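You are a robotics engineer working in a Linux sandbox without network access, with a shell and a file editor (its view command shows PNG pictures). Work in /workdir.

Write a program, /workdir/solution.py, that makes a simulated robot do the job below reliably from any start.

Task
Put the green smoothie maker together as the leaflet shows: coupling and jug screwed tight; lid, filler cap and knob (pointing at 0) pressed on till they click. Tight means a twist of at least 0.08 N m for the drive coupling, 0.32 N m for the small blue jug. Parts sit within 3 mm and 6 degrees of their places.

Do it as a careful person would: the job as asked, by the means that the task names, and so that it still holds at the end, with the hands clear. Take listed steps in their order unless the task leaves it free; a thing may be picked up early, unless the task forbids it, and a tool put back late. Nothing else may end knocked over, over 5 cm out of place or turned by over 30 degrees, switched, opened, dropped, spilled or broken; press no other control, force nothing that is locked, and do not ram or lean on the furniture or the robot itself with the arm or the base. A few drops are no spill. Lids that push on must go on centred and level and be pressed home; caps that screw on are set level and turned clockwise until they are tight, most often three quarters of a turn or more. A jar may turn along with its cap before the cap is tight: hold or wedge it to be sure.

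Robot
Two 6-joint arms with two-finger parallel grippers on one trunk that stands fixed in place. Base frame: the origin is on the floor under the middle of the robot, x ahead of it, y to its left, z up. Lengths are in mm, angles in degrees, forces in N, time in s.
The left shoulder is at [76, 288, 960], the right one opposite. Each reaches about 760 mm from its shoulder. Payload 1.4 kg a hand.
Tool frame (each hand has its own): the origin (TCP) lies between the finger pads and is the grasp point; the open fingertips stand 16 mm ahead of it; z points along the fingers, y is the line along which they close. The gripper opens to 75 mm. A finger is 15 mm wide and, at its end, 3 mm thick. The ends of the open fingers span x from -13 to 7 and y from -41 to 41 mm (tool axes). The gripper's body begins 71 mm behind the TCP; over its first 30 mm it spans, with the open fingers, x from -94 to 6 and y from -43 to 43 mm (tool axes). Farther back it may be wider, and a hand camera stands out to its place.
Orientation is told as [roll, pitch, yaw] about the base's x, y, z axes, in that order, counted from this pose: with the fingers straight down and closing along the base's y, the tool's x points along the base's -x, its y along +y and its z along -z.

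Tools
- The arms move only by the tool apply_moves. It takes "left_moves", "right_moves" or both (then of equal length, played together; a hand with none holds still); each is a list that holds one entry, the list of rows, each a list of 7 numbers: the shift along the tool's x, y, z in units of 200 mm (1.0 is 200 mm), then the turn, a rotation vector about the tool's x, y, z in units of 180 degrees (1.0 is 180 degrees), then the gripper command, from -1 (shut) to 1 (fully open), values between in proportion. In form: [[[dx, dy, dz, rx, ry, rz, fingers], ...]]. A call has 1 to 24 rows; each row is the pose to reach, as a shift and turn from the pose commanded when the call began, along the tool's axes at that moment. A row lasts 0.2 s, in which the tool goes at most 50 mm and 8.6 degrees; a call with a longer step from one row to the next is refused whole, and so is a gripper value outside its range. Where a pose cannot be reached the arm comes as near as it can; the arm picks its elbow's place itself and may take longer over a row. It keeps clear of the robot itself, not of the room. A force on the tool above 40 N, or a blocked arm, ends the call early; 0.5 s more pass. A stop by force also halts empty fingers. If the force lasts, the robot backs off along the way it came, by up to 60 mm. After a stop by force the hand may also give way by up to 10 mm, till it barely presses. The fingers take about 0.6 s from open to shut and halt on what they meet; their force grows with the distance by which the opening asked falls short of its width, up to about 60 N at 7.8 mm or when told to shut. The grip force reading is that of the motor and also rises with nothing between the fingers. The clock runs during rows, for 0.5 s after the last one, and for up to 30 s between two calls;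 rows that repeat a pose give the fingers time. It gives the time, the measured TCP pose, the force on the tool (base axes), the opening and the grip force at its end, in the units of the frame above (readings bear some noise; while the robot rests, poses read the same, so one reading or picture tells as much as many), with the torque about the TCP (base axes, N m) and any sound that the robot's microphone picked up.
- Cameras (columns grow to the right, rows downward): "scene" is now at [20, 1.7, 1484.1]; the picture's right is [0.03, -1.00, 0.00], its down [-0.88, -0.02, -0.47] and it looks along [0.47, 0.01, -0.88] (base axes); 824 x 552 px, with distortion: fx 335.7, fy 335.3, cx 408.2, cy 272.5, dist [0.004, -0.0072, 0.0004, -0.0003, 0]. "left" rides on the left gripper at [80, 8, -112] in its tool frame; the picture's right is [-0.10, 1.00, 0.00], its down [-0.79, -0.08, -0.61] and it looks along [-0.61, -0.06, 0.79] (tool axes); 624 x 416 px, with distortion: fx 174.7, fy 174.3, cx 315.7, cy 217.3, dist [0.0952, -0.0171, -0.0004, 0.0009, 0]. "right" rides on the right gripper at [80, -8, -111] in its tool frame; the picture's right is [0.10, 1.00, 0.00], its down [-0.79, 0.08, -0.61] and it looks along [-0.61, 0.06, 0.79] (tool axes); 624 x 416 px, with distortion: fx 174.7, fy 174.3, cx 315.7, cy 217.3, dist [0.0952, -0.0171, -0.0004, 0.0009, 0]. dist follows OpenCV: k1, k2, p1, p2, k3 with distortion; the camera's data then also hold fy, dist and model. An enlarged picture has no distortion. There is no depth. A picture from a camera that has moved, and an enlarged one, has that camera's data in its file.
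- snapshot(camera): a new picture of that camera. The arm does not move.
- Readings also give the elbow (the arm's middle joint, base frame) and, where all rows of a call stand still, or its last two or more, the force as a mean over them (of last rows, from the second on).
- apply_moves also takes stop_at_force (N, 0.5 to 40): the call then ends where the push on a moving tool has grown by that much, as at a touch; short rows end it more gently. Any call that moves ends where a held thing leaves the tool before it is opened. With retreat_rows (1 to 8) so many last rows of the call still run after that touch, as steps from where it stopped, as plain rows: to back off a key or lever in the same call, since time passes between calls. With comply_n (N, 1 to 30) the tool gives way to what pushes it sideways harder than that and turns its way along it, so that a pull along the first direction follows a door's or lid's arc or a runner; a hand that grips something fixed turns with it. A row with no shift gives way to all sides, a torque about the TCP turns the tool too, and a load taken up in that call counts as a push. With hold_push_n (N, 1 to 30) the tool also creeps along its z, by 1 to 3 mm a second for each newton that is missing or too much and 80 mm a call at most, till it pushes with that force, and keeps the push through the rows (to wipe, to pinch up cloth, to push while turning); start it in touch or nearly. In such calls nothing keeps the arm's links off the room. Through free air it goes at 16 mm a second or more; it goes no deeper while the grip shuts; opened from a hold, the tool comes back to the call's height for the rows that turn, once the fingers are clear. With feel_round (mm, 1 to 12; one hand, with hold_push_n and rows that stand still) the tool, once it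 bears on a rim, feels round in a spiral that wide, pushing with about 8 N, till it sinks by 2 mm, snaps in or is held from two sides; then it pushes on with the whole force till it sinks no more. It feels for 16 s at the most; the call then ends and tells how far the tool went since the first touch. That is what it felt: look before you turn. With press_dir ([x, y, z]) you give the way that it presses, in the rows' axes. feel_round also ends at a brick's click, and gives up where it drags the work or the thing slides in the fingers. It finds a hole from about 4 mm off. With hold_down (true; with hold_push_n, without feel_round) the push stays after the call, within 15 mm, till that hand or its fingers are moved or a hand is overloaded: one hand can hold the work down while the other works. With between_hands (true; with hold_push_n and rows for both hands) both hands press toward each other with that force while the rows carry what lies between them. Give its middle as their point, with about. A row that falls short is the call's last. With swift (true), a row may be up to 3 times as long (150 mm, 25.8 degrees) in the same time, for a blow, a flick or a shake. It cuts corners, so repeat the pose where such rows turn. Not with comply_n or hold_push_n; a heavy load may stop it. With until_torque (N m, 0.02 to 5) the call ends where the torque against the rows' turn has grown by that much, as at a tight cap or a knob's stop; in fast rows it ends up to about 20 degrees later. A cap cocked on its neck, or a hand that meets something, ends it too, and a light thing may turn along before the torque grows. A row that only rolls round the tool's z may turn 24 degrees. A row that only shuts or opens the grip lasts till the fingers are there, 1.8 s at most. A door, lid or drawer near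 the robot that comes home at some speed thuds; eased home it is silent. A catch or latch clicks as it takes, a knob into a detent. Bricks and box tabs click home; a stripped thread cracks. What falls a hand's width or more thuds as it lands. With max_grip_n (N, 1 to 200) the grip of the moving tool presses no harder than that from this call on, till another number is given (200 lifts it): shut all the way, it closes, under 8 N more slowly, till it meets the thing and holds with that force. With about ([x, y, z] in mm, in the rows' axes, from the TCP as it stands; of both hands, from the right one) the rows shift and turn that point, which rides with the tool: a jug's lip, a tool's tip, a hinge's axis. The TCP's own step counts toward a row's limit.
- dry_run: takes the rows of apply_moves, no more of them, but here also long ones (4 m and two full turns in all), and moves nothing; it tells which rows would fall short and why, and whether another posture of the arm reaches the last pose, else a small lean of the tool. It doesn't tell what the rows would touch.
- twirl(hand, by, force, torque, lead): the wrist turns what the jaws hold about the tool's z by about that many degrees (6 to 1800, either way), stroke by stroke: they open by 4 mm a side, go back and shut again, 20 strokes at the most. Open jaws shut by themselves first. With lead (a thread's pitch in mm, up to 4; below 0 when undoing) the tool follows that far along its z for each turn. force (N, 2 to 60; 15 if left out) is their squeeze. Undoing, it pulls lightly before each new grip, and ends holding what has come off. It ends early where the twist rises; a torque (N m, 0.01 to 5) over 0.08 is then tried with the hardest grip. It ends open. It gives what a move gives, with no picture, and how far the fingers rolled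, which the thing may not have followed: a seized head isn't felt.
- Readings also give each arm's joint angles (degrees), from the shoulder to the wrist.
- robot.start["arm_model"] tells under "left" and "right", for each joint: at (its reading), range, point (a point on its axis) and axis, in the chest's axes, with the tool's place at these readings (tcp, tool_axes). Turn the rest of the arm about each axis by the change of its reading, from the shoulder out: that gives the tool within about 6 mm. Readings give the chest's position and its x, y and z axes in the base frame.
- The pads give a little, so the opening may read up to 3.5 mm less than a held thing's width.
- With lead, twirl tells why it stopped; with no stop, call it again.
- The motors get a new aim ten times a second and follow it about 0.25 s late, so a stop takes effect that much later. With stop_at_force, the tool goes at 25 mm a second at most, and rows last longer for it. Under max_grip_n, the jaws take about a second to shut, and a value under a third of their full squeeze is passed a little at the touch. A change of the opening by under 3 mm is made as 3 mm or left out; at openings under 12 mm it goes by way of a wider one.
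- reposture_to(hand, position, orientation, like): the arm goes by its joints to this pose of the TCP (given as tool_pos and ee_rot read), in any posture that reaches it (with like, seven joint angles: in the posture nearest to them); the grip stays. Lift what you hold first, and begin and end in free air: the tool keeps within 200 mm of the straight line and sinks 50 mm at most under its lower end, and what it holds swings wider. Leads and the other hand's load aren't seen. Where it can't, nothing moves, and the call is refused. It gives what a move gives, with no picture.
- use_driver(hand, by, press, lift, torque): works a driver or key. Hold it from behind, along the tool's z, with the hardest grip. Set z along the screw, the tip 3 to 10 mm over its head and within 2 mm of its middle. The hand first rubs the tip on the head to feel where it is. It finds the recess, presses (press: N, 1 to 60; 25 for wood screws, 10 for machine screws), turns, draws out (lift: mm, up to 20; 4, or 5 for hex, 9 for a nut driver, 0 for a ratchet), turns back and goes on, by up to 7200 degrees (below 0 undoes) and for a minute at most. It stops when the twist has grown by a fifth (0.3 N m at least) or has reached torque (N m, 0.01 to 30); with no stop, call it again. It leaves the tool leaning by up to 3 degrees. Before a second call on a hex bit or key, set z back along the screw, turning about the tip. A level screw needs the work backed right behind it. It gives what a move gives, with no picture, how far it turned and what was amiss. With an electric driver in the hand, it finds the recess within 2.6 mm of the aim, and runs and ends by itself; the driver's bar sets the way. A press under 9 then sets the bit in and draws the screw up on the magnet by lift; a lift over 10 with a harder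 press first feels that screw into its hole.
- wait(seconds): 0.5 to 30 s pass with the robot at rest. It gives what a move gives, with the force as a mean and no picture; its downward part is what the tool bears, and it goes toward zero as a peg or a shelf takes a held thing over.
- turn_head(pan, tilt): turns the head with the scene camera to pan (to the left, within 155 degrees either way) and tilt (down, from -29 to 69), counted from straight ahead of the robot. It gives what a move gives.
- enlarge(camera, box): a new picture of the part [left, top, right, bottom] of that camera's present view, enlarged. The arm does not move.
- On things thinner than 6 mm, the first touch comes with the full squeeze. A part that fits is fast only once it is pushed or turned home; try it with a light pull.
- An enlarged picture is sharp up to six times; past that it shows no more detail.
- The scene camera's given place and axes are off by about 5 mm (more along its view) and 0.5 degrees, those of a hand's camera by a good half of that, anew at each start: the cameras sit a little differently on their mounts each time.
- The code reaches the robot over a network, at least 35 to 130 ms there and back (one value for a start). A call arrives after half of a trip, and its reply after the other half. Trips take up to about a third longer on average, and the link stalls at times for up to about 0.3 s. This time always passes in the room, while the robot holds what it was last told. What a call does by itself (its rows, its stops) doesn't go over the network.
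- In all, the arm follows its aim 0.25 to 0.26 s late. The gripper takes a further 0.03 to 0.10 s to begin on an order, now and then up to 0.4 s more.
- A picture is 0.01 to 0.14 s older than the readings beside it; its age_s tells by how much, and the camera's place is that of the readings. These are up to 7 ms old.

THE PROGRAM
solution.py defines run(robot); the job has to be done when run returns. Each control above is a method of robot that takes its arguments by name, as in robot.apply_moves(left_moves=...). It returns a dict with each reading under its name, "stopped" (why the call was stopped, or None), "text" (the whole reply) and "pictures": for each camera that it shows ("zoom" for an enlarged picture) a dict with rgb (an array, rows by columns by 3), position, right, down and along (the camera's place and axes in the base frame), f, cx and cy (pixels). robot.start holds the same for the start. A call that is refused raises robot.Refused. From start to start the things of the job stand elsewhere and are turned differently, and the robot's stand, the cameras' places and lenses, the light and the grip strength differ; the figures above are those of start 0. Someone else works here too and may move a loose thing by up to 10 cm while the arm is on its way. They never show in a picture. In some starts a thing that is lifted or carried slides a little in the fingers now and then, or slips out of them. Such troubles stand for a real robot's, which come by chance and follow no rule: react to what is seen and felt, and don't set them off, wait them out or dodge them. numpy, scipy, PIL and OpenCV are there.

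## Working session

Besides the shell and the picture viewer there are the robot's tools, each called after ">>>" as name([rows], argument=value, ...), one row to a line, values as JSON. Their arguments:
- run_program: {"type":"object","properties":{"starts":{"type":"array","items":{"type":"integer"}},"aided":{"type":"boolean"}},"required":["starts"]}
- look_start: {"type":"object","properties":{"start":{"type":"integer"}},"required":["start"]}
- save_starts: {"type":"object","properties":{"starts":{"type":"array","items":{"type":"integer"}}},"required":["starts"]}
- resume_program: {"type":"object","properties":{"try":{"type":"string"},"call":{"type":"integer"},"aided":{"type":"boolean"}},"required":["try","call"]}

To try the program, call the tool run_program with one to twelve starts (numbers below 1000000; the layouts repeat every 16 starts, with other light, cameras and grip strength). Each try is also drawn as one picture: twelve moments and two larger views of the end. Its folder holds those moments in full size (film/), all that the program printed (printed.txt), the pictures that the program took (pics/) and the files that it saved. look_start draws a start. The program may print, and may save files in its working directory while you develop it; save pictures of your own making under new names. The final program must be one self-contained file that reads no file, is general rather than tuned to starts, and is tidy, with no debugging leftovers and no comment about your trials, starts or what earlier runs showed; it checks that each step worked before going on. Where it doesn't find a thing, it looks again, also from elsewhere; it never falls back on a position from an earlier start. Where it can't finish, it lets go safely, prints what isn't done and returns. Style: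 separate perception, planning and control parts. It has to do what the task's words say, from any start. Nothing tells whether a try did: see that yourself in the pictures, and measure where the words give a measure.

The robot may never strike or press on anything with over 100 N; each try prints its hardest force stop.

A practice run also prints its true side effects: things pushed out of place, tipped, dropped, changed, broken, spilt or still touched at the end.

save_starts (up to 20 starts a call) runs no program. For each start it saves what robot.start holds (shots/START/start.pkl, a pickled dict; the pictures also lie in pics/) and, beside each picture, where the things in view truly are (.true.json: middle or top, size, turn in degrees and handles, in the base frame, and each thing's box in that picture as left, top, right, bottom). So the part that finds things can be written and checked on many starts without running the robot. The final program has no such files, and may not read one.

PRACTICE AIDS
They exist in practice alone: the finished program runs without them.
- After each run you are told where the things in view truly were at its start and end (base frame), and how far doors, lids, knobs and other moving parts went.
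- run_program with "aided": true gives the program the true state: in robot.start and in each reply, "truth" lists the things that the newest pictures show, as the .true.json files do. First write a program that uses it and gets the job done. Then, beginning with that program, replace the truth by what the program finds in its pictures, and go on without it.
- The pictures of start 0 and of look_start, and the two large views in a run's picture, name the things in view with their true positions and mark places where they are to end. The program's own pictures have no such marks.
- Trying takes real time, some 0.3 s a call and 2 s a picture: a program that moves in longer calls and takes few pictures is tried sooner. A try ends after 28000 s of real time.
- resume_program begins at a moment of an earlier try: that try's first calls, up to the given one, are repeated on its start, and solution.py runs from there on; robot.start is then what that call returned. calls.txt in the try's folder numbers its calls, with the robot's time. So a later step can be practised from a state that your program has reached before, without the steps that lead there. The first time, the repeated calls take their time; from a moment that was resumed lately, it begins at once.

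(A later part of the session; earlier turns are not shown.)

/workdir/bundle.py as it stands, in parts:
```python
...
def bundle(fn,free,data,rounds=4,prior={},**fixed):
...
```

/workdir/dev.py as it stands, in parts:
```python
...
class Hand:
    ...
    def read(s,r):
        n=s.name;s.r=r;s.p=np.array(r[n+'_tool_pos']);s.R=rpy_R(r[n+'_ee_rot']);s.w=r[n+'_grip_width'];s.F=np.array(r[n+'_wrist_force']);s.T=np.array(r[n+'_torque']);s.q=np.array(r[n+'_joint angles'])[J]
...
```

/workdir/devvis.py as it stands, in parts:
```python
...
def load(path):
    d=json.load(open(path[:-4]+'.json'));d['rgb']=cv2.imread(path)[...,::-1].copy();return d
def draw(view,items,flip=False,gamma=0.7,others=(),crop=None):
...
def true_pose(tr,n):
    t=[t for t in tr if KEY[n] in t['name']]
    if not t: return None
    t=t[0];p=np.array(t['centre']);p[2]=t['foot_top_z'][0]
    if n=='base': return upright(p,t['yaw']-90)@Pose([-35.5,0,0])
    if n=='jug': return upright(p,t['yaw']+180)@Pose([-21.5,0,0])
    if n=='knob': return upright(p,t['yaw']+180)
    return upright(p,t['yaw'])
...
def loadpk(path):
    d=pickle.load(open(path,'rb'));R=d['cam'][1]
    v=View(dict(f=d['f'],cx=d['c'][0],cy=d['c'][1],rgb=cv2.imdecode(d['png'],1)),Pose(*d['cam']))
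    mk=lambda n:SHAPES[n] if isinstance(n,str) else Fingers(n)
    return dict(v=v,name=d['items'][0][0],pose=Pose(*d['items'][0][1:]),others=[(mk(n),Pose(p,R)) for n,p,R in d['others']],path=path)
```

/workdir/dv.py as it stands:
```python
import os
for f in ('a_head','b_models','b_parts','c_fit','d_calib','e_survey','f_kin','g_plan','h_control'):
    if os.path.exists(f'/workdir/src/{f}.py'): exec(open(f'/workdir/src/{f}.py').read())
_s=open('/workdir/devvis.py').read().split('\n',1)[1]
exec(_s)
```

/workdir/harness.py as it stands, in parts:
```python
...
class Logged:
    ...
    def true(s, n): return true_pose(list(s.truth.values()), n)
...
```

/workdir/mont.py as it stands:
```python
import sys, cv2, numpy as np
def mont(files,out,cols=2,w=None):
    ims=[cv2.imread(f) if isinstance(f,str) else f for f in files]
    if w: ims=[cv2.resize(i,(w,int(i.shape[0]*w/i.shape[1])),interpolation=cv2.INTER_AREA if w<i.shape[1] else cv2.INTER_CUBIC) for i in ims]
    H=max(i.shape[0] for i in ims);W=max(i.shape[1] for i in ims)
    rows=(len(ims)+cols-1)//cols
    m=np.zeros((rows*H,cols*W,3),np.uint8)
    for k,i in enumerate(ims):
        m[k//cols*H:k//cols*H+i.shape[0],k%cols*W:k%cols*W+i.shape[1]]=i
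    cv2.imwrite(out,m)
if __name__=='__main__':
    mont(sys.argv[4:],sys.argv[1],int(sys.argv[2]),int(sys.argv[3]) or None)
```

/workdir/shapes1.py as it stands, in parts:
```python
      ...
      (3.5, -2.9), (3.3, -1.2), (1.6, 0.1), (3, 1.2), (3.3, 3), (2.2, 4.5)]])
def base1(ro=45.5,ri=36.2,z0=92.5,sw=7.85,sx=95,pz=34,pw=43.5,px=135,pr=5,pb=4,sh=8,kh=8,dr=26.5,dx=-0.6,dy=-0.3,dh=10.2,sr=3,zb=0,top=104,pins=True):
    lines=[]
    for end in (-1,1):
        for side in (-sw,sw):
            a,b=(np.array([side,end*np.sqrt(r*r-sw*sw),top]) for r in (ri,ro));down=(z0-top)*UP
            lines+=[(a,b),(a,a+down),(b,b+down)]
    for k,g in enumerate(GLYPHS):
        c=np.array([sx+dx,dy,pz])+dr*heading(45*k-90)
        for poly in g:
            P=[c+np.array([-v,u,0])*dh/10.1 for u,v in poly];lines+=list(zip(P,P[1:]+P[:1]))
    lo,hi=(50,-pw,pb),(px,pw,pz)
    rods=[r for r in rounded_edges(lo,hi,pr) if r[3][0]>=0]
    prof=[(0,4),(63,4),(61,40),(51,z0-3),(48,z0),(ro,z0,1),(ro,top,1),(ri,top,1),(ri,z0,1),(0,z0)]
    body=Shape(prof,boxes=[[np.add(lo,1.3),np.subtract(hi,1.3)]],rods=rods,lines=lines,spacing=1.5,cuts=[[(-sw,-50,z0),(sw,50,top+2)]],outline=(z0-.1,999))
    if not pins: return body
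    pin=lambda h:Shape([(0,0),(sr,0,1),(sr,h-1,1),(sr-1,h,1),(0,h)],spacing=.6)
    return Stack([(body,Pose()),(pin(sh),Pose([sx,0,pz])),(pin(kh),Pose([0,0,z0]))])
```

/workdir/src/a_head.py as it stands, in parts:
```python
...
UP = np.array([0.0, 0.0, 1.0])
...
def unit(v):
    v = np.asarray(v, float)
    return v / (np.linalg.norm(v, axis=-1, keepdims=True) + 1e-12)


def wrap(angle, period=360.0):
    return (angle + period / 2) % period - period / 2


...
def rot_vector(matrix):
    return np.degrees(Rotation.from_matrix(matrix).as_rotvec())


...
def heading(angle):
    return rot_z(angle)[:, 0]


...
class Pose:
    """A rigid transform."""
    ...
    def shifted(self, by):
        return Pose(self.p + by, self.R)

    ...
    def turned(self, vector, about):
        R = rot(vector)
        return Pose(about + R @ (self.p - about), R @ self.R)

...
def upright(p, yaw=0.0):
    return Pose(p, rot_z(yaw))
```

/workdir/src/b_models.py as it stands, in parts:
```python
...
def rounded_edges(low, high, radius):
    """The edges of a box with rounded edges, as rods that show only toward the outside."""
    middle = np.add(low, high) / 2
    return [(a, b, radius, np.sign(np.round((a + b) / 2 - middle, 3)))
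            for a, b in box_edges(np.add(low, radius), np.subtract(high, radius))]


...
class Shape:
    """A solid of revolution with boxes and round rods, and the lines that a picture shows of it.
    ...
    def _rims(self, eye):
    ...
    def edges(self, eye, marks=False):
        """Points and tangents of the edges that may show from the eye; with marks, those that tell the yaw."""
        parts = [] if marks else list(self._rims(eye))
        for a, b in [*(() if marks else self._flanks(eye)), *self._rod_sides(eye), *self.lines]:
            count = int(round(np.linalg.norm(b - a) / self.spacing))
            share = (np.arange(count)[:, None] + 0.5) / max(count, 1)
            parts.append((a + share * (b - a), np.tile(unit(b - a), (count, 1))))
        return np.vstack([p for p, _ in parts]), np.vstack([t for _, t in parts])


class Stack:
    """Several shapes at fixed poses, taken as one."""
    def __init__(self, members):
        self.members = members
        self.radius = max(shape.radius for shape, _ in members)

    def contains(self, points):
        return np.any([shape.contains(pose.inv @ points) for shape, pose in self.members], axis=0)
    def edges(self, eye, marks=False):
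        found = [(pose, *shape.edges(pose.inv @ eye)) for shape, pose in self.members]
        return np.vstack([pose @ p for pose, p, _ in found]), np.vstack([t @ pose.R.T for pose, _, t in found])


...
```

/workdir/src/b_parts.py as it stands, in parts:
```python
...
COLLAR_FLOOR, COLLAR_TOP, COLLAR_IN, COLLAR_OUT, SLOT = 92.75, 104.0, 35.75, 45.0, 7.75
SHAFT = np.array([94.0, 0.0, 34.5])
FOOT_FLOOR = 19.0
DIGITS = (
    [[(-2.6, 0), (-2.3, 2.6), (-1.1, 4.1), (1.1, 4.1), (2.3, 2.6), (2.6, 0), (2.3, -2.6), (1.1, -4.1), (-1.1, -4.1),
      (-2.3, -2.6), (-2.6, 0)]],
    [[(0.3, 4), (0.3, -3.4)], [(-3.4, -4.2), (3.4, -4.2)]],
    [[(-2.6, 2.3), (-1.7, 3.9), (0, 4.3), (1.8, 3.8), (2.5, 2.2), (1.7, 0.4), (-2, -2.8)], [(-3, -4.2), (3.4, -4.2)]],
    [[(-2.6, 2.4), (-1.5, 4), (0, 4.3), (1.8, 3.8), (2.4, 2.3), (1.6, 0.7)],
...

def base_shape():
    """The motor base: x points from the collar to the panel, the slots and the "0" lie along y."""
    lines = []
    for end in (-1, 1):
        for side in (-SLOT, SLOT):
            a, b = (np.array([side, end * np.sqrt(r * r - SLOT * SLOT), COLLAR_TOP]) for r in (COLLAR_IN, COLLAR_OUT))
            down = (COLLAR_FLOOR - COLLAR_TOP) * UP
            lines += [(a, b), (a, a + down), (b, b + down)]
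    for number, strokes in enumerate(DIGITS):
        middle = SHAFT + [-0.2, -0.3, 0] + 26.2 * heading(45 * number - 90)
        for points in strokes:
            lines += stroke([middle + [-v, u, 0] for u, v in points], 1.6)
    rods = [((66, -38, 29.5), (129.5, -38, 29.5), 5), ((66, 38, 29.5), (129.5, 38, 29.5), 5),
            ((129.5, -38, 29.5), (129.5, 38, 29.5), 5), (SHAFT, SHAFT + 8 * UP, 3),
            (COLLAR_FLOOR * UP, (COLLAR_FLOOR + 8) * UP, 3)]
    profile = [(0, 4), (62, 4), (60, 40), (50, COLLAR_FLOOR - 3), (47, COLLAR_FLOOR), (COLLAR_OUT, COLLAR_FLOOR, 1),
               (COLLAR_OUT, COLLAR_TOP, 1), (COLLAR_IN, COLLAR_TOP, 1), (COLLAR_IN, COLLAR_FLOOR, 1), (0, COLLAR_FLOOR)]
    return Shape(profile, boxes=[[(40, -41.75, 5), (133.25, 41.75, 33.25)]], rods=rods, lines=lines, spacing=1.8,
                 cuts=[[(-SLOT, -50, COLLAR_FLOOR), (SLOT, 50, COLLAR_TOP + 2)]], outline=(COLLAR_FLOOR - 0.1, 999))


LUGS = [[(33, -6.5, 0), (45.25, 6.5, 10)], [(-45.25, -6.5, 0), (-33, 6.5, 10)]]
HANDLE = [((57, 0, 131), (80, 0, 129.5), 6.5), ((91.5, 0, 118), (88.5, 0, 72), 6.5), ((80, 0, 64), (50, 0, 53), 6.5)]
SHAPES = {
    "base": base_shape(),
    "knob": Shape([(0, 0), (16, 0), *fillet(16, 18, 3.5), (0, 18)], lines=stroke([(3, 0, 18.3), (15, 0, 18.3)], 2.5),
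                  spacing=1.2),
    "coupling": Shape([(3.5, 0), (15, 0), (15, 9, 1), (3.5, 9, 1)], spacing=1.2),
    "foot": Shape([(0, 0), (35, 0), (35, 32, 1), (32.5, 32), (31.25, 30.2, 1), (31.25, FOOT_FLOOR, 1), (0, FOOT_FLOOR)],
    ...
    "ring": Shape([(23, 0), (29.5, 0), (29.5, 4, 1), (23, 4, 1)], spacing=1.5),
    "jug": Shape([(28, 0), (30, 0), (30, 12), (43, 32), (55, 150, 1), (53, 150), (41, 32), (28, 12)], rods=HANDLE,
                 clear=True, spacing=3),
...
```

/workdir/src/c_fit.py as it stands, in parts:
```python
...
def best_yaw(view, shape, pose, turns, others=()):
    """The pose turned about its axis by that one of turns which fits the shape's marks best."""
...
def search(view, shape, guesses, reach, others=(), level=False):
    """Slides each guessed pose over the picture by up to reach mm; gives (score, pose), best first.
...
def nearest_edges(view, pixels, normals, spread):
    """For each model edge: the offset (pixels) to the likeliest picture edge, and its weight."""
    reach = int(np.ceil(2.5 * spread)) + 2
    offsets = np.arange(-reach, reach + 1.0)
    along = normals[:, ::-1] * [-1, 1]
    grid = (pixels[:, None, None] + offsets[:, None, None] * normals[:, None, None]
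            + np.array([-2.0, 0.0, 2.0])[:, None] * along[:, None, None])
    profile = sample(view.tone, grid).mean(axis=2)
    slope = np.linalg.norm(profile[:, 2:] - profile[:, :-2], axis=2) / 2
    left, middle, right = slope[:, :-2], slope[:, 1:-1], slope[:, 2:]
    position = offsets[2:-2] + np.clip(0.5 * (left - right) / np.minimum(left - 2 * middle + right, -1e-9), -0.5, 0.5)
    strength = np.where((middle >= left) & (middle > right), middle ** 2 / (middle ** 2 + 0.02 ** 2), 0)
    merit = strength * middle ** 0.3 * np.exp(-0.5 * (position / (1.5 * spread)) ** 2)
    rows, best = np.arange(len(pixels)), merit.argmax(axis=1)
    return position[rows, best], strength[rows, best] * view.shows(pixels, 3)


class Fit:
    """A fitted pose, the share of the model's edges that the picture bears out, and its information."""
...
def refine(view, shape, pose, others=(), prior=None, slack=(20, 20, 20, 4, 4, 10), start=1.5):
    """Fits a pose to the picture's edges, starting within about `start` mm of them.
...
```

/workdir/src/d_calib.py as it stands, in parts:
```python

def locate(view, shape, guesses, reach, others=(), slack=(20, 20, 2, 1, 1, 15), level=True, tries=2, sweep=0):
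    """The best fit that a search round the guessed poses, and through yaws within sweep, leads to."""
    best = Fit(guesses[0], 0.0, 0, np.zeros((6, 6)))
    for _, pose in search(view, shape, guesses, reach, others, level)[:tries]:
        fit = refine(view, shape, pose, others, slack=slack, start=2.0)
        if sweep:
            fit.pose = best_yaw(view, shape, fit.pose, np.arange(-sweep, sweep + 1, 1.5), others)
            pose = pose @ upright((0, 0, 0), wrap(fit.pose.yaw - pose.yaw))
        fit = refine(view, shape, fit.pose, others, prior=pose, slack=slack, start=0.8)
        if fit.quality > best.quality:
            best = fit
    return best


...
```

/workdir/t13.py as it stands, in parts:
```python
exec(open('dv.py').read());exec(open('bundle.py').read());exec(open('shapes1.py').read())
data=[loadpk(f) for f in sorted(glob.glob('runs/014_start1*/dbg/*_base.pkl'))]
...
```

View /tmp/m.png

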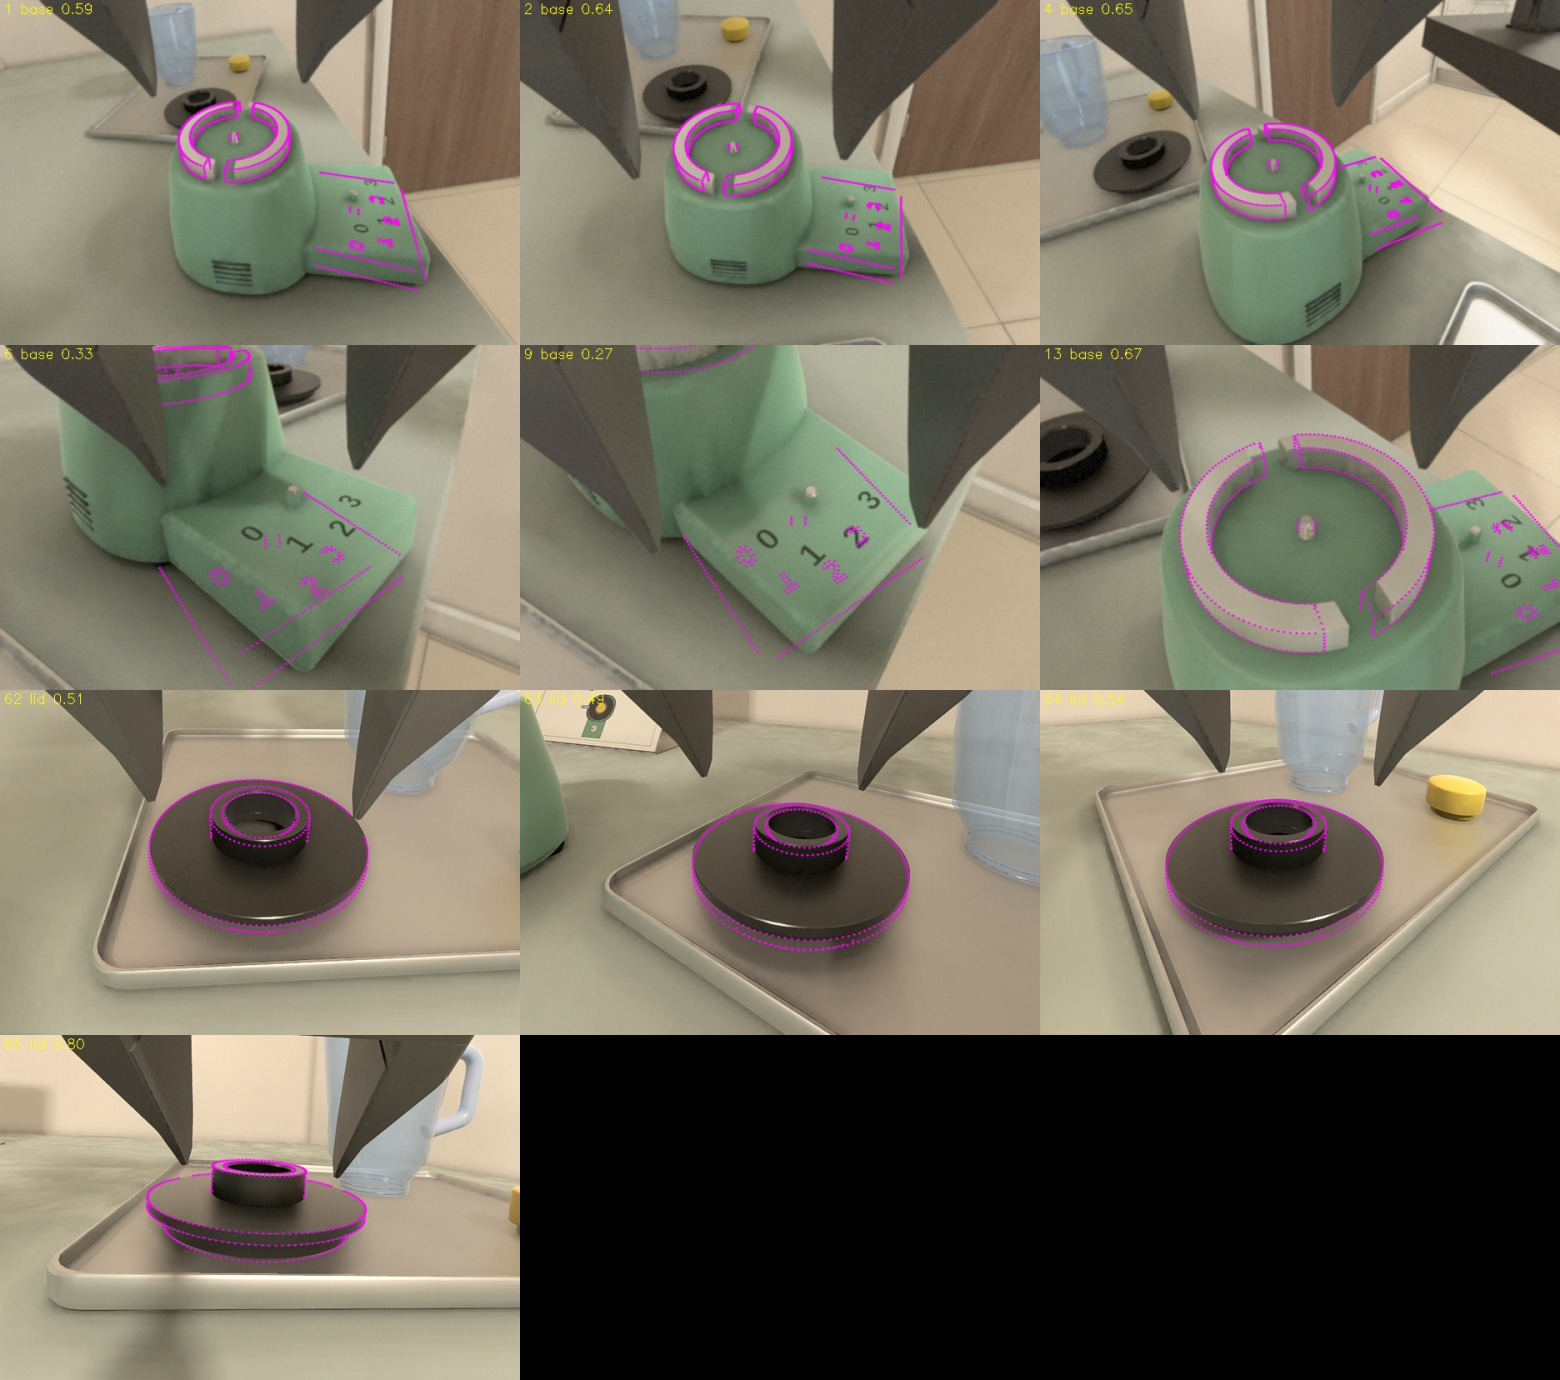

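```bash
cd /workdir; python3 - <<'E'
import re
def sub(path, a, b, n=1):
    s = open(path).read(); assert a in s, (path, a); open(path, 'w').write(s.replace(a, b, n))
s=open('src/b_parts.py').read()
g=open('shapes1.py').read(); g=g[:g.index('def base1')].replace('GLYPHS','DIGITS')
s=s[:s.index('DIGITS = (')]+g+s[s.index('\n\ndef base_shape'):]
a=s.index("    for number, strokes in"); b=s.index("    profile = [(0, 4)")
s=s[:a]+'''    for number, outlines in enumerate(DIGITS):
        middle = SHAFT + [-0.5, -0.25, 0] + 26.2 * heading(45 * number - 90)
        for outline in outlines:
            points = [middle + [-v, u, 0] for u, v in outline]
            lines += zip(points, points[1:] + points[:1])
    rods = [rod for rod in rounded_edges((50, -44.15, 2.8), (135, 44.15, SHAFT[2]), 6.2) if rod[3][0] >= 0]
    rods += [(SHAFT, SHAFT + 7.5 * UP, 3), (COLLAR_FLOOR * UP, (COLLAR_FLOOR + 6.3) * UP, 3)]
'''+s[b:]
s=s.replace("boxes=[[(40, -41.75, 5), (133.25, 41.75, 33.25)]]","boxes=[[(40, -42.5, 4.5), (133.4, 42.5, 33)]]").replace("[(0, 4), (62, 4), (60, 40), (50, COLLAR_FLOOR - 3), (47, COLLAR_FLOOR)","[(0, 4), (63, 4), (61, 40), (51, COLLAR_FLOOR - 3), (48, COLLAR_FLOOR)")
open('src/b_parts.py','w').write(s)
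sub('src/c_fit.py','''    left, middle, right = slope[:, :-2], slope[:, 1:-1], slope[:, 2:]
''','''    plain = slope * np.exp(profile[:, 1:-1, 0])
    left, middle, right = plain[:, :-2], plain[:, 1:-1], plain[:, 2:]
''')
sub('src/c_fit.py','''    strength = np.where((middle >= left) & (middle > right), middle ** 2 / (middle ** 2 + 0.02 ** 2), 0)
    merit = strength * middle ** 0.3 *''','''    slope = slope[:, 1:-1]
    strength = np.where((middle >= left) & (middle > right), slope ** 2 / (slope ** 2 + 0.02 ** 2), 0)
    merit = strength * slope ** 0.3 *''')
s=open('src/d_calib.py').read()
a=s.index('def locate('); b=s.index('# ====')
s=s[:a]+'''def settle_fit(view, shape, pose, others, slack, sweep):
    """Refines a rough pose, trying the yaws within sweep on the way."""
    rough = refine(view, shape, pose, others, slack=slack, start=1.5 + shape.radius / 25).pose
    if sweep:
        rough = best_yaw(view, shape, rough, np.arange(-sweep, sweep + 1, 1.5), others)
        pose = pose @ upright((0, 0, 0), wrap(rough.yaw - pose.yaw))
    return refine(view, shape, rough, others, prior=pose, slack=slack, start=1.2)


def locate(view, shape, guesses, reach, others=(), slack=(20, 20, 2, 1, 1, 15), level=True, sweep=0, enough=0.85):
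    """The best fit that a search round the guessed poses leads to."""
    best = Fit(guesses[0], 0.0, 0, np.zeros((6, 6)))
    for _, pose in search(view, shape, guesses, reach, others, level)[:4]:
        best = max(best, settle_fit(view, shape, pose, others, slack, sweep), key=lambda fit: fit.quality)
        if best.quality > enough:
            break
    return best


def variants(view, pose, middle, depth, tilt, yaw=0):
    """The pose, nearer and farther along the line of sight, tipped to and from the camera, and turned."""
    point = pose @ middle
    ahead = unit(point - view.pose.p)
    return [pose.turned(a * unit(np.cross(ahead, UP)) + b * UP, point).shifted(d * ahead)
            for d in sorted({-depth, 0, depth}) for a in sorted({-tilt, 0, tilt}) for b in sorted({-yaw, 0, yaw})]


'''+s[b:]
open('src/d_calib.py','w').write(s)
E
cat > t14.py <<'E'
exec(open('dv.py').read())
import sys
rng=np.random.default_rng(1)
par,L=pickle.load(open('base1.pkl','rb'))
data=[]
for p,a,b,q in L:
    if q>.8: d=loadpk(p);d['pose']=Pose(a,b);data.append(d)
data=data[::2]+[loadpk(f) for n in ('lid','cap','jug') for f in sorted(glob.glob('runs/014_start10/dbg/*_%s.pkl'%n))]
res={};t0=time.time()
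for d in data:
    v=d['v'];sh=SHAPES[d['name']];f0=refine(v,sh,d['pose'],d['others'],slack=(30,30,30,10,10,10),start=.6);P=f0.pose
    mid=np.array([30,0,70]) if d['name']=='base' else sh.height/2*UP
    for rep in range(1 if d['name']=='base' else 3):
        G=(P@upright((0,0,0),rng.normal()*4)).turned(rng.normal(size=3)*2.5,v.pose.p).shifted(rng.normal(size=3)*5)
        f=locate(v,sh,variants(v,G,mid,12,5),40,d['others'],(15,15,15,5,5,8),False,15*(d['name'] in('base','jug')))
        e=np.linalg.norm(f.pose@mid-P@mid);ok=e<1.5 and f.quality>f0.quality-.05
        res.setdefault(d['name'],[]).append(ok)
        if not ok: print(d['path'][9:],'q0 %.2f q %.2f e %.1f'%(f0.quality,f.quality,e),rot_vector(f.pose.R@P.R.T))
print({k:(sum(v),len(v)) for k,v in res.items()},(time.time()-t0)/sum(map(len,res.values())))
E
python3 t14.py
```

```text
start10/dbg/007_base.pkl q0 0.90 q 0.47 e 19.8 [ 0.26  9.59 -5.85]
start10/dbg/037_base.pkl q0 0.85 q 0.55 e 10.4 [-1.26 -5.26 -1.02]
start15/dbg/016_base.pkl q0 0.85 q 0.95 e 5.2 [-0.08 -0.01  9.9 ]
start10/dbg/047_jug.pkl q0 0.63 q 0.62 e 2.1 [ 1.01 -0.24  1.13]
start10/dbg/048_jug.pkl q0 0.63 q 0.63 e 2.5 [0.96 1.35 0.1 ]
start10/dbg/048_jug.pkl q0 0.63 q 0.63 e 2.4 [0.97 1.39 0.17]
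start10/dbg/048_jug.pkl q0 0.63 q 0.63 e 2.4 [0.95 1.37 0.12]
start10/dbg/049_jug.pkl q0 0.61 q 0.59 e 5.1 [ 2.05 -0.95 -1.25]
start10/dbg/050_jug.pkl q0 0.64 q 0.63 e 9.7 [1.3  1.53 1.95]
start10/dbg/050_jug.pkl q0 0.64 q 0.60 e 9.4 [1.21 1.96 1.56]
start10/dbg/050_jug.pkl q0 0.64 q 0.61 e 6.6 [1.35 1.14 2.02]
{'base': (np.int64(35), 38), 'lid': (np.int64(15), 15), 'cap': (np.int64(12), 12), 'jug': (np.int64(4), 12)} 0.3490484720700747
```

```bash
cd /workdir; cat > t15.py <<'E'
exec(open('dv.py').read())
D=[loadpk(f) for f in sorted(glob.glob('runs/014_start10/dbg/*_jug.pkl'))]
mont([draw(d['v'],[(SHAPES['jug'],d['pose'])] if k else [],True,others=d['others'],gamma=1) for d in (D[0],D[1],D[3]) for k in (0,1)],'/tmp/m.png',2,780)
E
python3 t15.py
```

```text
(no output)
```

View /tmp/m.png

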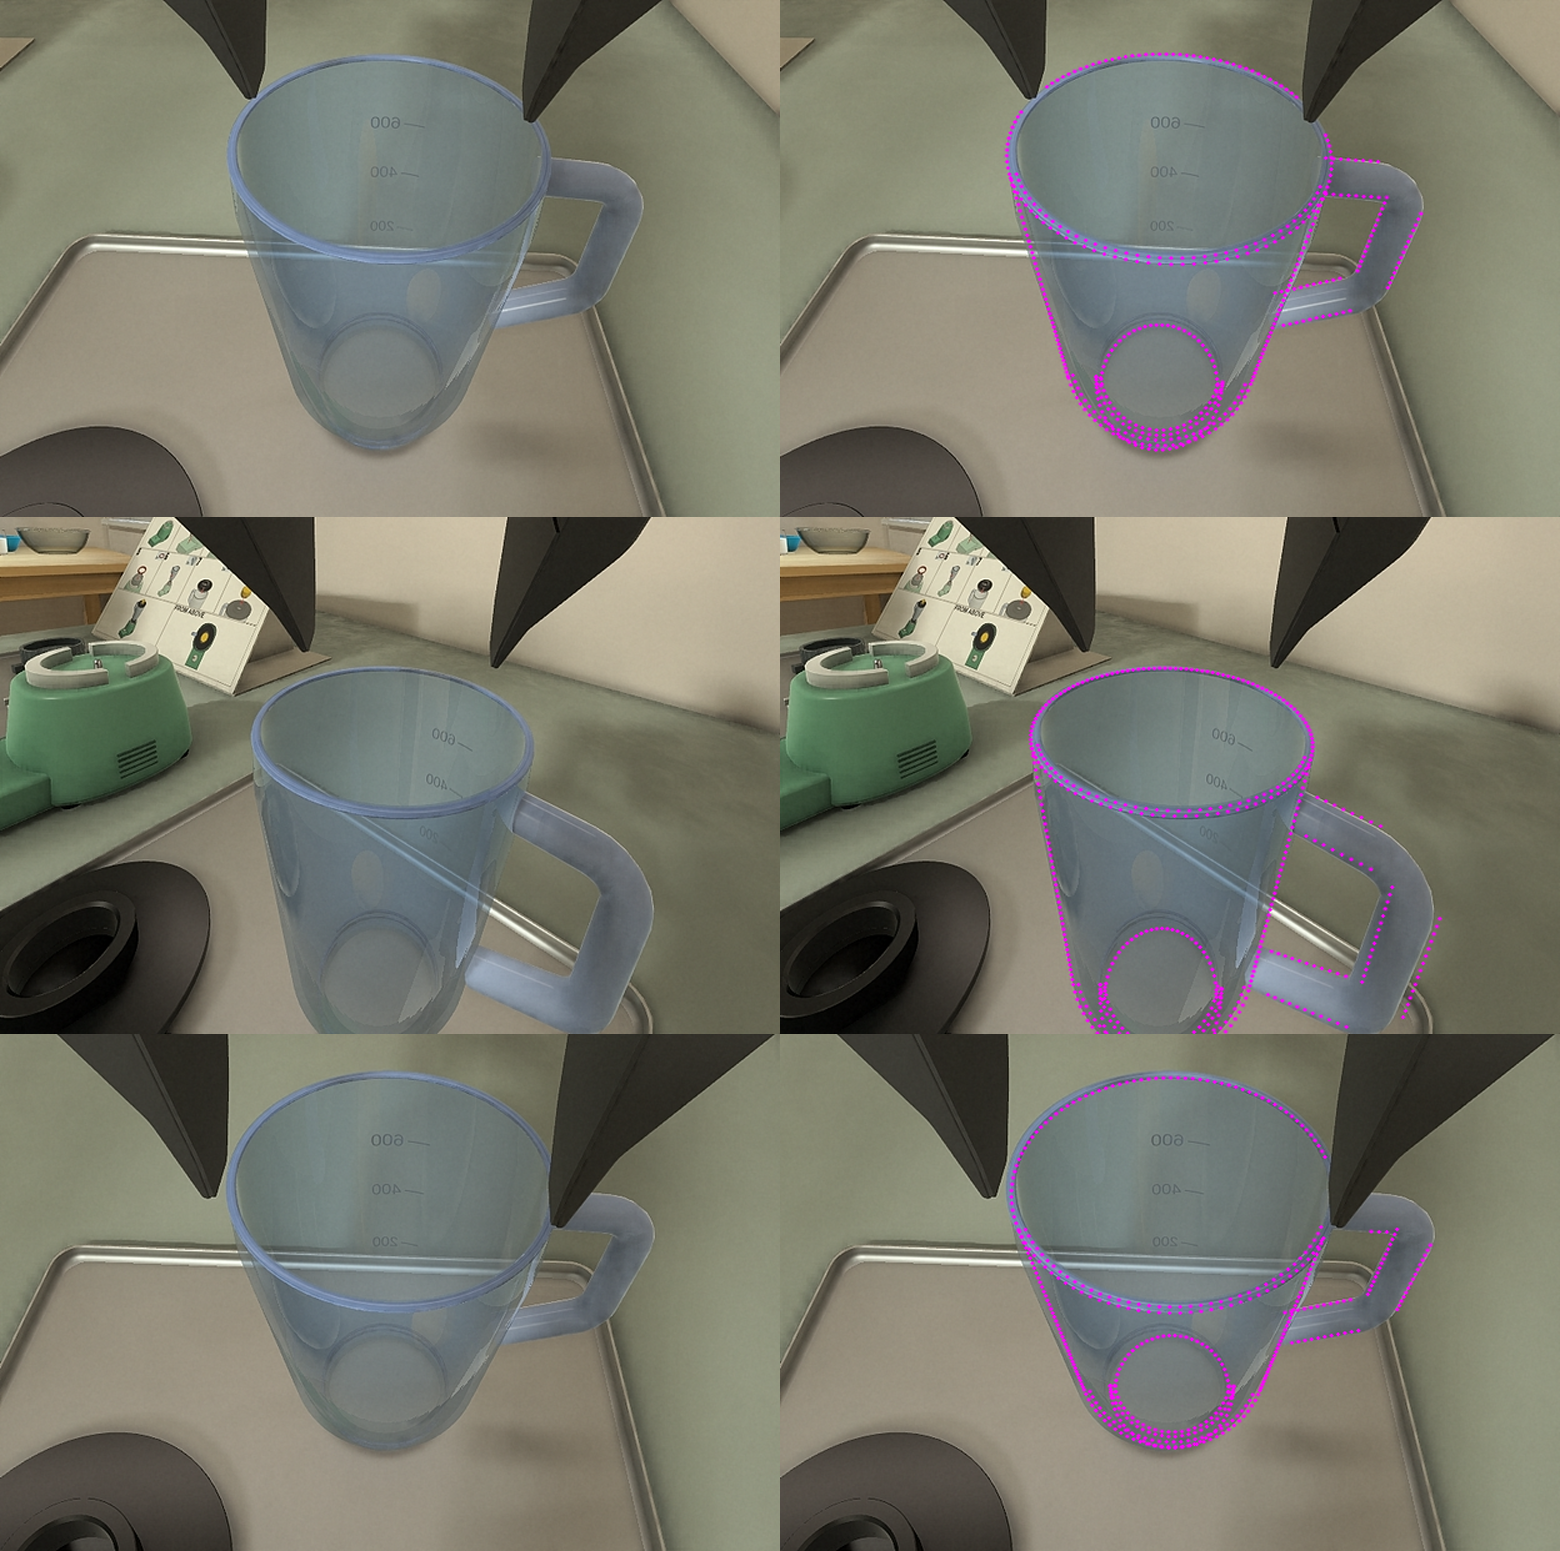

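```bash
cd /workdir; cat >> shapes1.py <<'E'
def jug1(R=54,b=1.5,h=150,rt=54.5,rs=43,zs=32,rn=30,zn=12,ri=27.5,zi=12,z1=131,z2=129.5,x3=91.5,x4=88.5,z5=64,z6=53,hr=6.5):
    bead=Shape([(R+b*np.cos(a),h-b+b*np.sin(a)) for a in np.radians(np.arange(-165,180,30))],spacing=2.5)
    rods=[((57,0,z1),(78,0,z2),hr),((x3,0,118),(x4,0,74),hr),((78,0,z5),(52,0,z6),hr)]
    wall=Shape([(ri,0),(rn,0),(rn,zn),(rs,zs),(rt,140),(rt,146),(rs-2,zs),(ri,zi)],rods=rods,clear=True,spacing=3,outline=(-1,141))
    return Stack([(wall,Pose()),(bead,Pose())])
E
cat > t15.py <<'E'
exec(open('dv.py').read());exec(open('bundle.py').read());exec(open('shapes1.py').read())
D=[loadpk(f) for f in sorted(glob.glob('runs/014_start10/dbg/*_jug.pkl'))]
sh=jug1(rt=53.5)
for d in D:
    f=locate(d['v'],sh,variants(d['v'],d['pose'],100*UP,6,2),10,d['others'],(15,15,15,5,5,8),False,0);d['pose']=f.pose;print(f.quality,f.pose.p,f.pose.tilt)
par=bundle(jug1,'R b rt rs zs ri zi z1 z2 x3 x4 z5 z6 hr'.split(),D,10,prior=dict(R=(54,.02)),rt=53.5)
sh=jug1(**par)
for d in D: print(d['q'],d['pose'].p,d['pose'].tilt)
mont([draw(d['v'],[(sh,d['pose'])],True,others=d['others'],gamma=1) for d in D],'/tmp/m.png',2,700)
E
python3 t15.py
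```

```text
0.7246296477783637 [ 563.24 -313.43  744.74] 0.3071297331375151
0.6734775580248786 [ 563.16 -313.    745.26] 0.49326702595880606
0.7340611229258135 [ 562.41 -311.95  744.38] 0.39286911805989855
0.7319031321674312 [ 562.69 -313.5   743.67] 0.487682105812165
0 q 0.717 rms 0.361 step 0.42
1 q 0.728 rms 0.355 step 0.58
2 q 0.754 rms 0.347 step 0.40
3 q 0.768 rms 0.345 step 0.45
4 q 0.775 rms 0.341 step 0.47
5 q 0.776 rms 0.206 step 0.23
6 q 0.783 rms 0.202 step 0.27
7 q 0.783 rms 0.199 step 0.23
8 q 0.778 rms 0.195 step 0.15
9 q 0.780 rms 0.192 step 0.10
R=54.00(0.02) b=1.52(0.04) rt=54.34(0.21) rs=42.42(0.24) zs=30.67(0.87) ri=26.37(0.24) zi=10.37(1.08) z1=131.34(0.60) z2=129.57(0.68) x3=90.07(0.40) x4=86.13(0.43) z5=64.79(1.05) z6=55.26(0.86) hr=6.93(0.09)
0.7841272015943594 [ 562.69 -313.48  744.94] 0.39829554084845253
0.7994001217853235 [ 562.88 -312.45  745.28] 0.30127923813846946
0.7788515901758604 [ 562.75 -312.42  744.34] 0.2611817403591053
0.7560304063634301 [ 562.14 -313.29  743.9 ] 0.5074515845231296
```

```bash
cd /workdir; python3 - <<'E'
def sub(path, a, b, n=1):
    s = open(path).read(); assert a in s, (path, a); open(path, 'w').write(s.replace(a, b, n))
sub('src/b_models.py','*shape.edges(pose.inv @ eye)) for','*shape.edges(pose.inv @ eye, marks)) for')
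sub('src/b_models.py','parts = [] if marks else list(self._rims(eye))','parts = [np.zeros((2, 0, 3))] if marks else list(self._rims(eye))')
sub('src/b_models.py','''        self.radius = max(shape.radius for shape, _ in members)
''','''        self.radius = max(shape.radius for shape, _ in members)
        self.height = max(shape.height + pose.p[2] for shape, pose in members)
''')
s=open('src/b_parts.py').read()
a=s.index('HANDLE = ');b=s.index('SHAPES = {')
s=s[:a]+'''HANDLE = [((57, 0, 131.3), (78, 0, 129.5), 7), ((90.2, 0, 118), (86.2, 0, 74), 7), ((78, 0, 64.8), (52, 0, 55.3), 7)]
JUG_WALL = Shape([(26.5, 0), (30, 0), (30, 12), (42.4, 30.5), (54.4, 140), (54.4, 146), (40.4, 30.5), (26.5, 10.5)],
                 rods=HANDLE, clear=True, spacing=3, outline=(-1, 141))
JUG_BEAD = Shape([(54 + 1.5 * np.cos(a), 148.5 + 1.5 * np.sin(a)) for a in np.radians(range(-165, 180, 30))], spacing=2.5)
'''+s[b:]
a=s.index('    "jug": Shape(');b=s.index('    "lid":')
s=s[:a]+'    "jug": Stack([(JUG_WALL, Pose()), (JUG_BEAD, Pose())]),\n'+s[b:]
open('src/b_parts.py','w').write(s)
E
ls runs/006_start16 runs/006_start16/pics; python3 mont.py /tmp/m.png 3 560 $(for s in 16 3 18 20 25 31 45 30; do ls runs/006_start$s/pics/*scene.png | tail -1; done) runs/013_start5/pics/*scene.png
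```

```text
runs/006_start16:
calls.txt
film
film.png
pics
printed.txt
solution.py
truth.pkl

runs/006_start16/pics:
000_left.json
000_left.png
000_right.json
000_right.png
000_scene.json
000_scene.png
004_scene.json
004_scene.png
005_zoom.json
005_zoom.png
006_zoom.json
006_zoom.png
007_zoom.json
007_zoom.png
008_zoom.json
008_zoom.png
009_zoom.json
009_zoom.png
010_zoom.json
010_zoom.png
```

View /tmp/m.png

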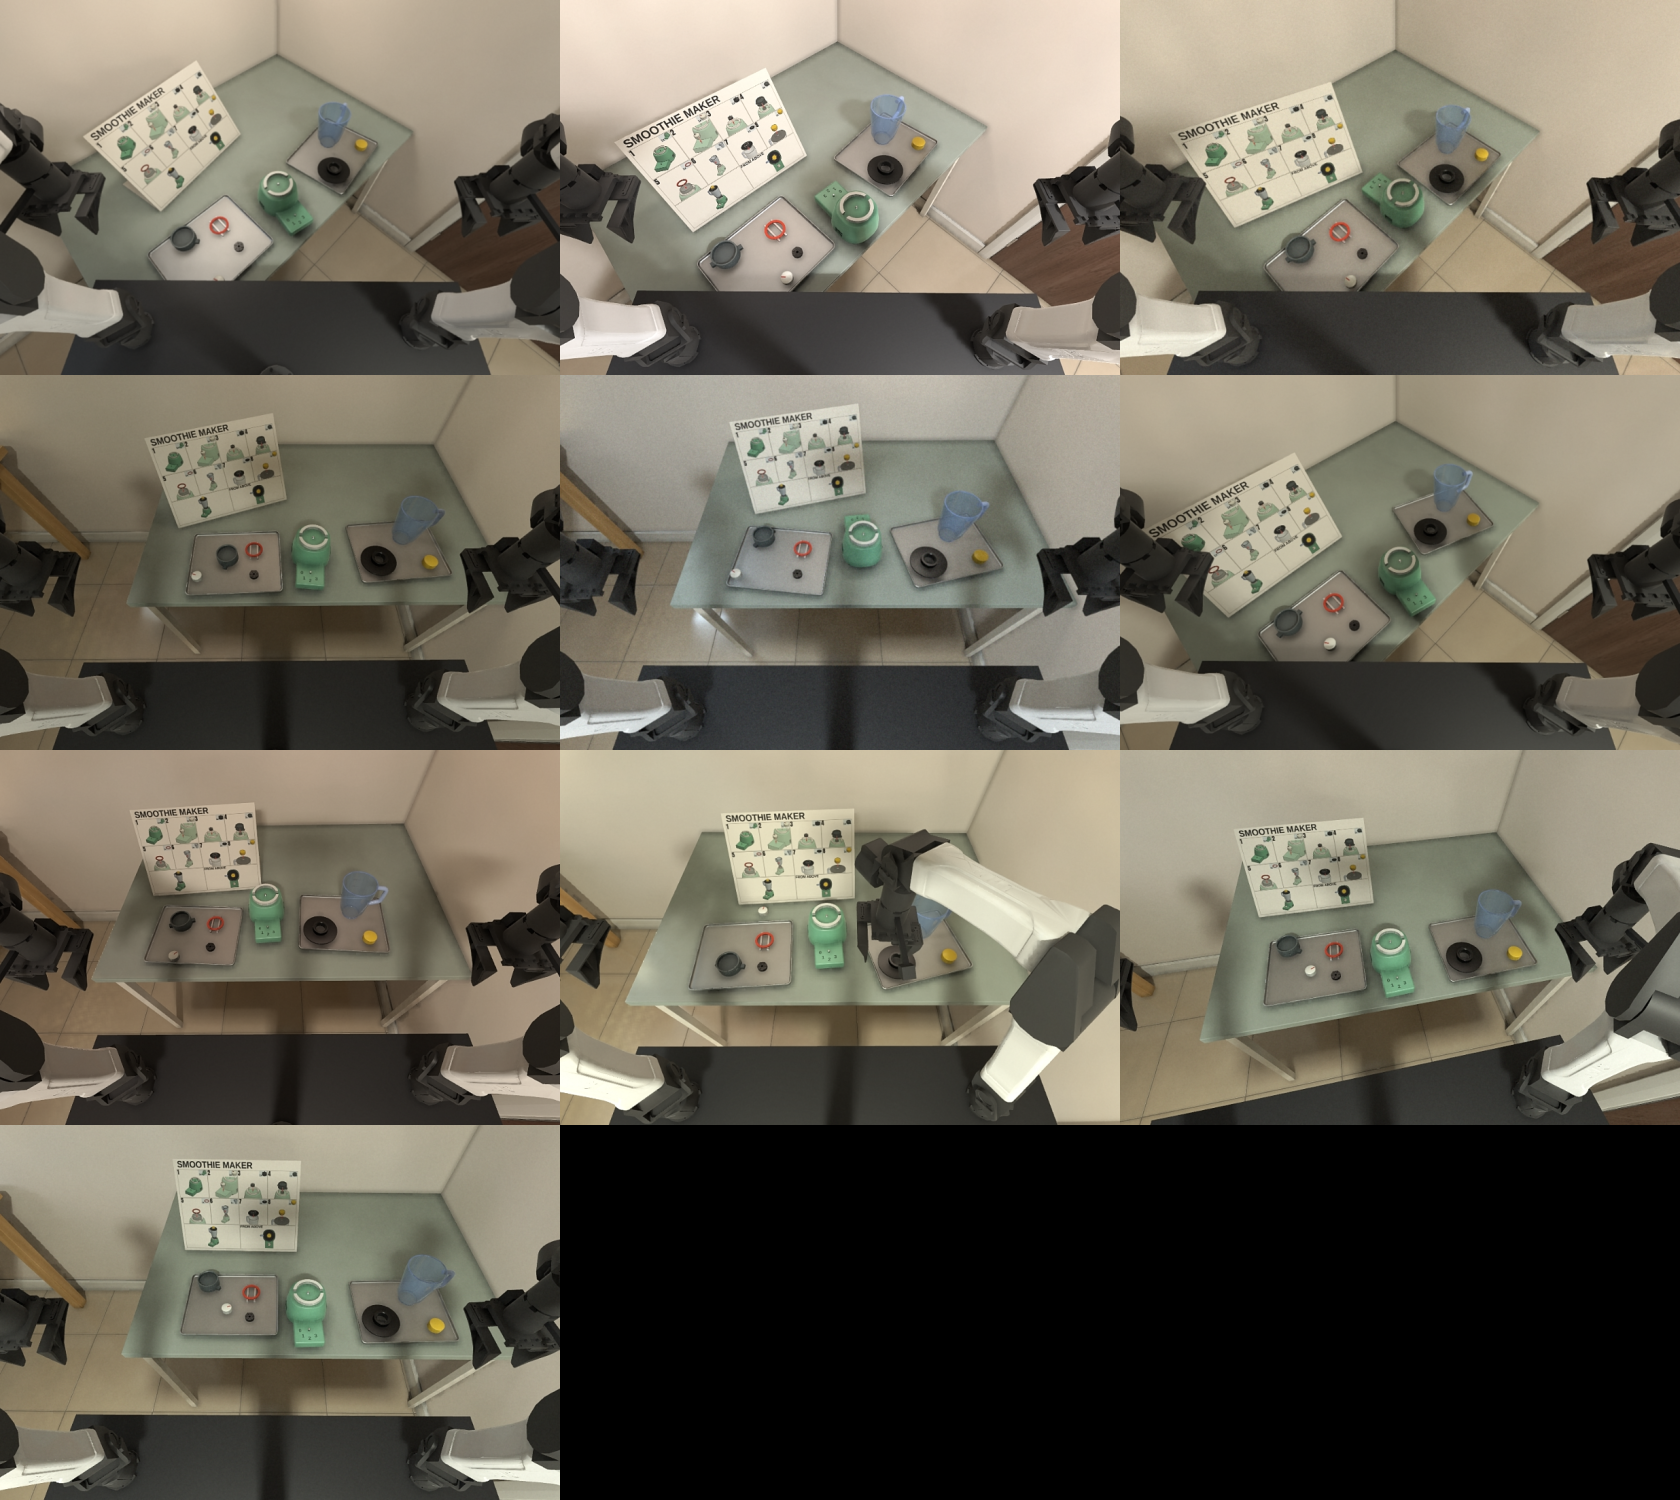

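```bash
cd /workdir; grep -A14 "^reach base" runs/013_start7/log.txt | cut -c1-150; grep "^look base" runs/013_start7/log.txt | sed -n '8,10p' | cut -c1-150; cat > t16.py <<'E'
exec(open('dv.py').read())
for s in range(16):
    tr={}
    for f in glob.glob('shots/%d/pics/*.true.json'%s):
        d=json.load(open(f))
        for t in (d if isinstance(d,list) else d.get('things',d)): tr[t['name']+str(t['centre'] if 'tray' in t['name'] else '')]=t
    tr=list(tr.values());L=[t for t in tr if 'leaf' in t['name']];b=true_pose(tr,'base')
    print(s,'base',b.p[:2].round(),round(b.yaw),'leaf',[(t['centre'][:2],t['yaw'],t['size'] if s==0 else '') for t in L],'trays',[(t['centre'][:2],t['yaw']) for t in tr if 'tray' in t['name']])
E
python3 t16.py | sed 's/\.0//g'
```

```text
reach base [-0.4  0.   0.6]
  #21 t36.4 apply {'max_grip_n': 200} l rows 1 p[581.9  13.1 856.7] F[-0.5  0.   0.6] T[0.05, -0.01, -0.14] w9.2/54 
  #22 t39.5 apply  l rows 9 p[502.9  53.4 854. ] F[-0.1  0.4  0.2] T[0.02, -0.02, -0.01] w0.0/43 stopped in row 9 (left hand): the held thing left the
  #23 t40.3 apply  l rows 1 p[502.5  53.2 853.9] F[ 0.6  0.4 -0.3] T[0.02, 0.02, 0.01] w0.0/43 
  #24 t41.2 apply  l rows 1 p[510.2  66.  854.9] F[ 1.8  2.2 -1. ] T[0.05, 0.0, 0.0] w31.6/0 
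  #25 t42.4 apply  l rows 3 p[508.3  66.3 897.6] F[-0.4  0.3 -1. ] T[0.02, -0.04, 0.03] w32.0/0 
look base [500.1  19.6 745. ] yaw 175.0 tilt 1.0 q 0.39 474 true base [519.4   8.5 740. ] yaw -176.0 tilt 0
  #27 t45.0 apply  l rows 9 p[475.  169.  799.2] F[ 0.3 -0.3  0.8] T[0.04, 0.03, -0.04] w46.1/0 
look coupling [477.9 172.4 740.7] yaw -88.0 tilt 0.2 q 0.91 148 true coupling [479. 171. 744.] yaw -88.0 tilt 0
  #29 t46.0 apply  l rows 1 p[472.3 171.2 776.2] F[1.3 0.6 0.2] T[-0.01, 0.04, 0.04] w46.1/0 
look coupling [477.9 172.5 741.2] yaw -88.0 tilt 0.3 q 0.94 148 true coupling [479. 171. 744.] yaw -88.0 tilt 0
  #31 t47.3 apply  l rows 3 p[473.2 171.3 762.2] F[-0.5  0.1  2.1] T[0.02, 0.01, 0.02] w46.1/0 
  #32 t48.1 apply  l rows 1 p[473.4 171.6 762.1] F[-1.9 -0.8  4.5] T[0.11, 0.04, -0.02] w45.9/0 
  #33 t48.8 apply  l rows 1 p[473.6 171.7 761.9] F[-1.7 -0.7  8.6] T[0.24, 0.01, 0.06] w45.9/0 
  #34 t49.6 apply  l rows 1 p[473.7 171.9 761.8] F[-0.9 -1.4  9.7] T[0.21, 0.01, 0.05] w45.7/0 
look base [500.1  19.6 745. ] yaw 175.0 tilt 1.0 q 0.39 474 true base [519.4   8.5 740. ] yaw -176.0 tilt 0
look base [493.1  10.7 751.9] yaw 171.3 tilt 1.1 q 0.44 383 true base [519.4   8.5 740. ] yaw -176.0 tilt 0
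look base [487.3  17.  746.4] yaw 170.5 tilt 0.3 q 0.22 313 true base [519.4   8.5 740. ] yaw -176.0 tilt 0
0 base [454.  -1.] -146 leaf [] trays [([282, 197], -45)]
1 base [644.  -5.] -176 leaf [] trays [([563, -285], -84), ([531, 236], -87)]
2 base [435. -21.] 49 leaf [([554, 343], -60, '')] trays [([280, 173], -42)]
3 base [385. -52.] 42 leaf [([562, 325], -47, '')] trays [([284, 190], -43)]
4 base [ 534. -120.] 174 leaf [] trays [([504, 129], -88), ([551, -414], -85)]
5 base [516. -98.] -178 leaf [] trays [([517, -406], -88)]
6 base [546.  -6.] -164 leaf [] trays [([488, 240], -90), ([453, -299], -90)]
7 base [563. -22.] 173 leaf [] trays [([533, 232], -88), ([524, -271], -89)]
8 base [577.  47.] -173 leaf [] trays [([575, -252], -98), ([538, 290], -90)]
9 base [547. -72.] 5 leaf [] trays [([518, 184], -96), ([559, -345], -76)]
10 base [540.  -1.] -175 leaf [] trays [([488, 240], -90), ([520, -281], -87)]
11 base [ 527. -116.] -172 leaf [] trays [([514, -380], -97), ([518, 141], -88)]
12 base [559.  14.] 178 leaf [] trays [([509, -234], -82), ([478, 270], -83)]
13 base [619.  49.] -176 leaf [] trays [([568, -217], -94), ([525, 291], -93)]
14 base [549.  24.] -176 leaf [] trays [([469, 286], -86), ([495, -255], -75)]
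15 base [448. -13.] -149 leaf [([525, 404], -45, '')] trays [([281, 197], -45)]
```

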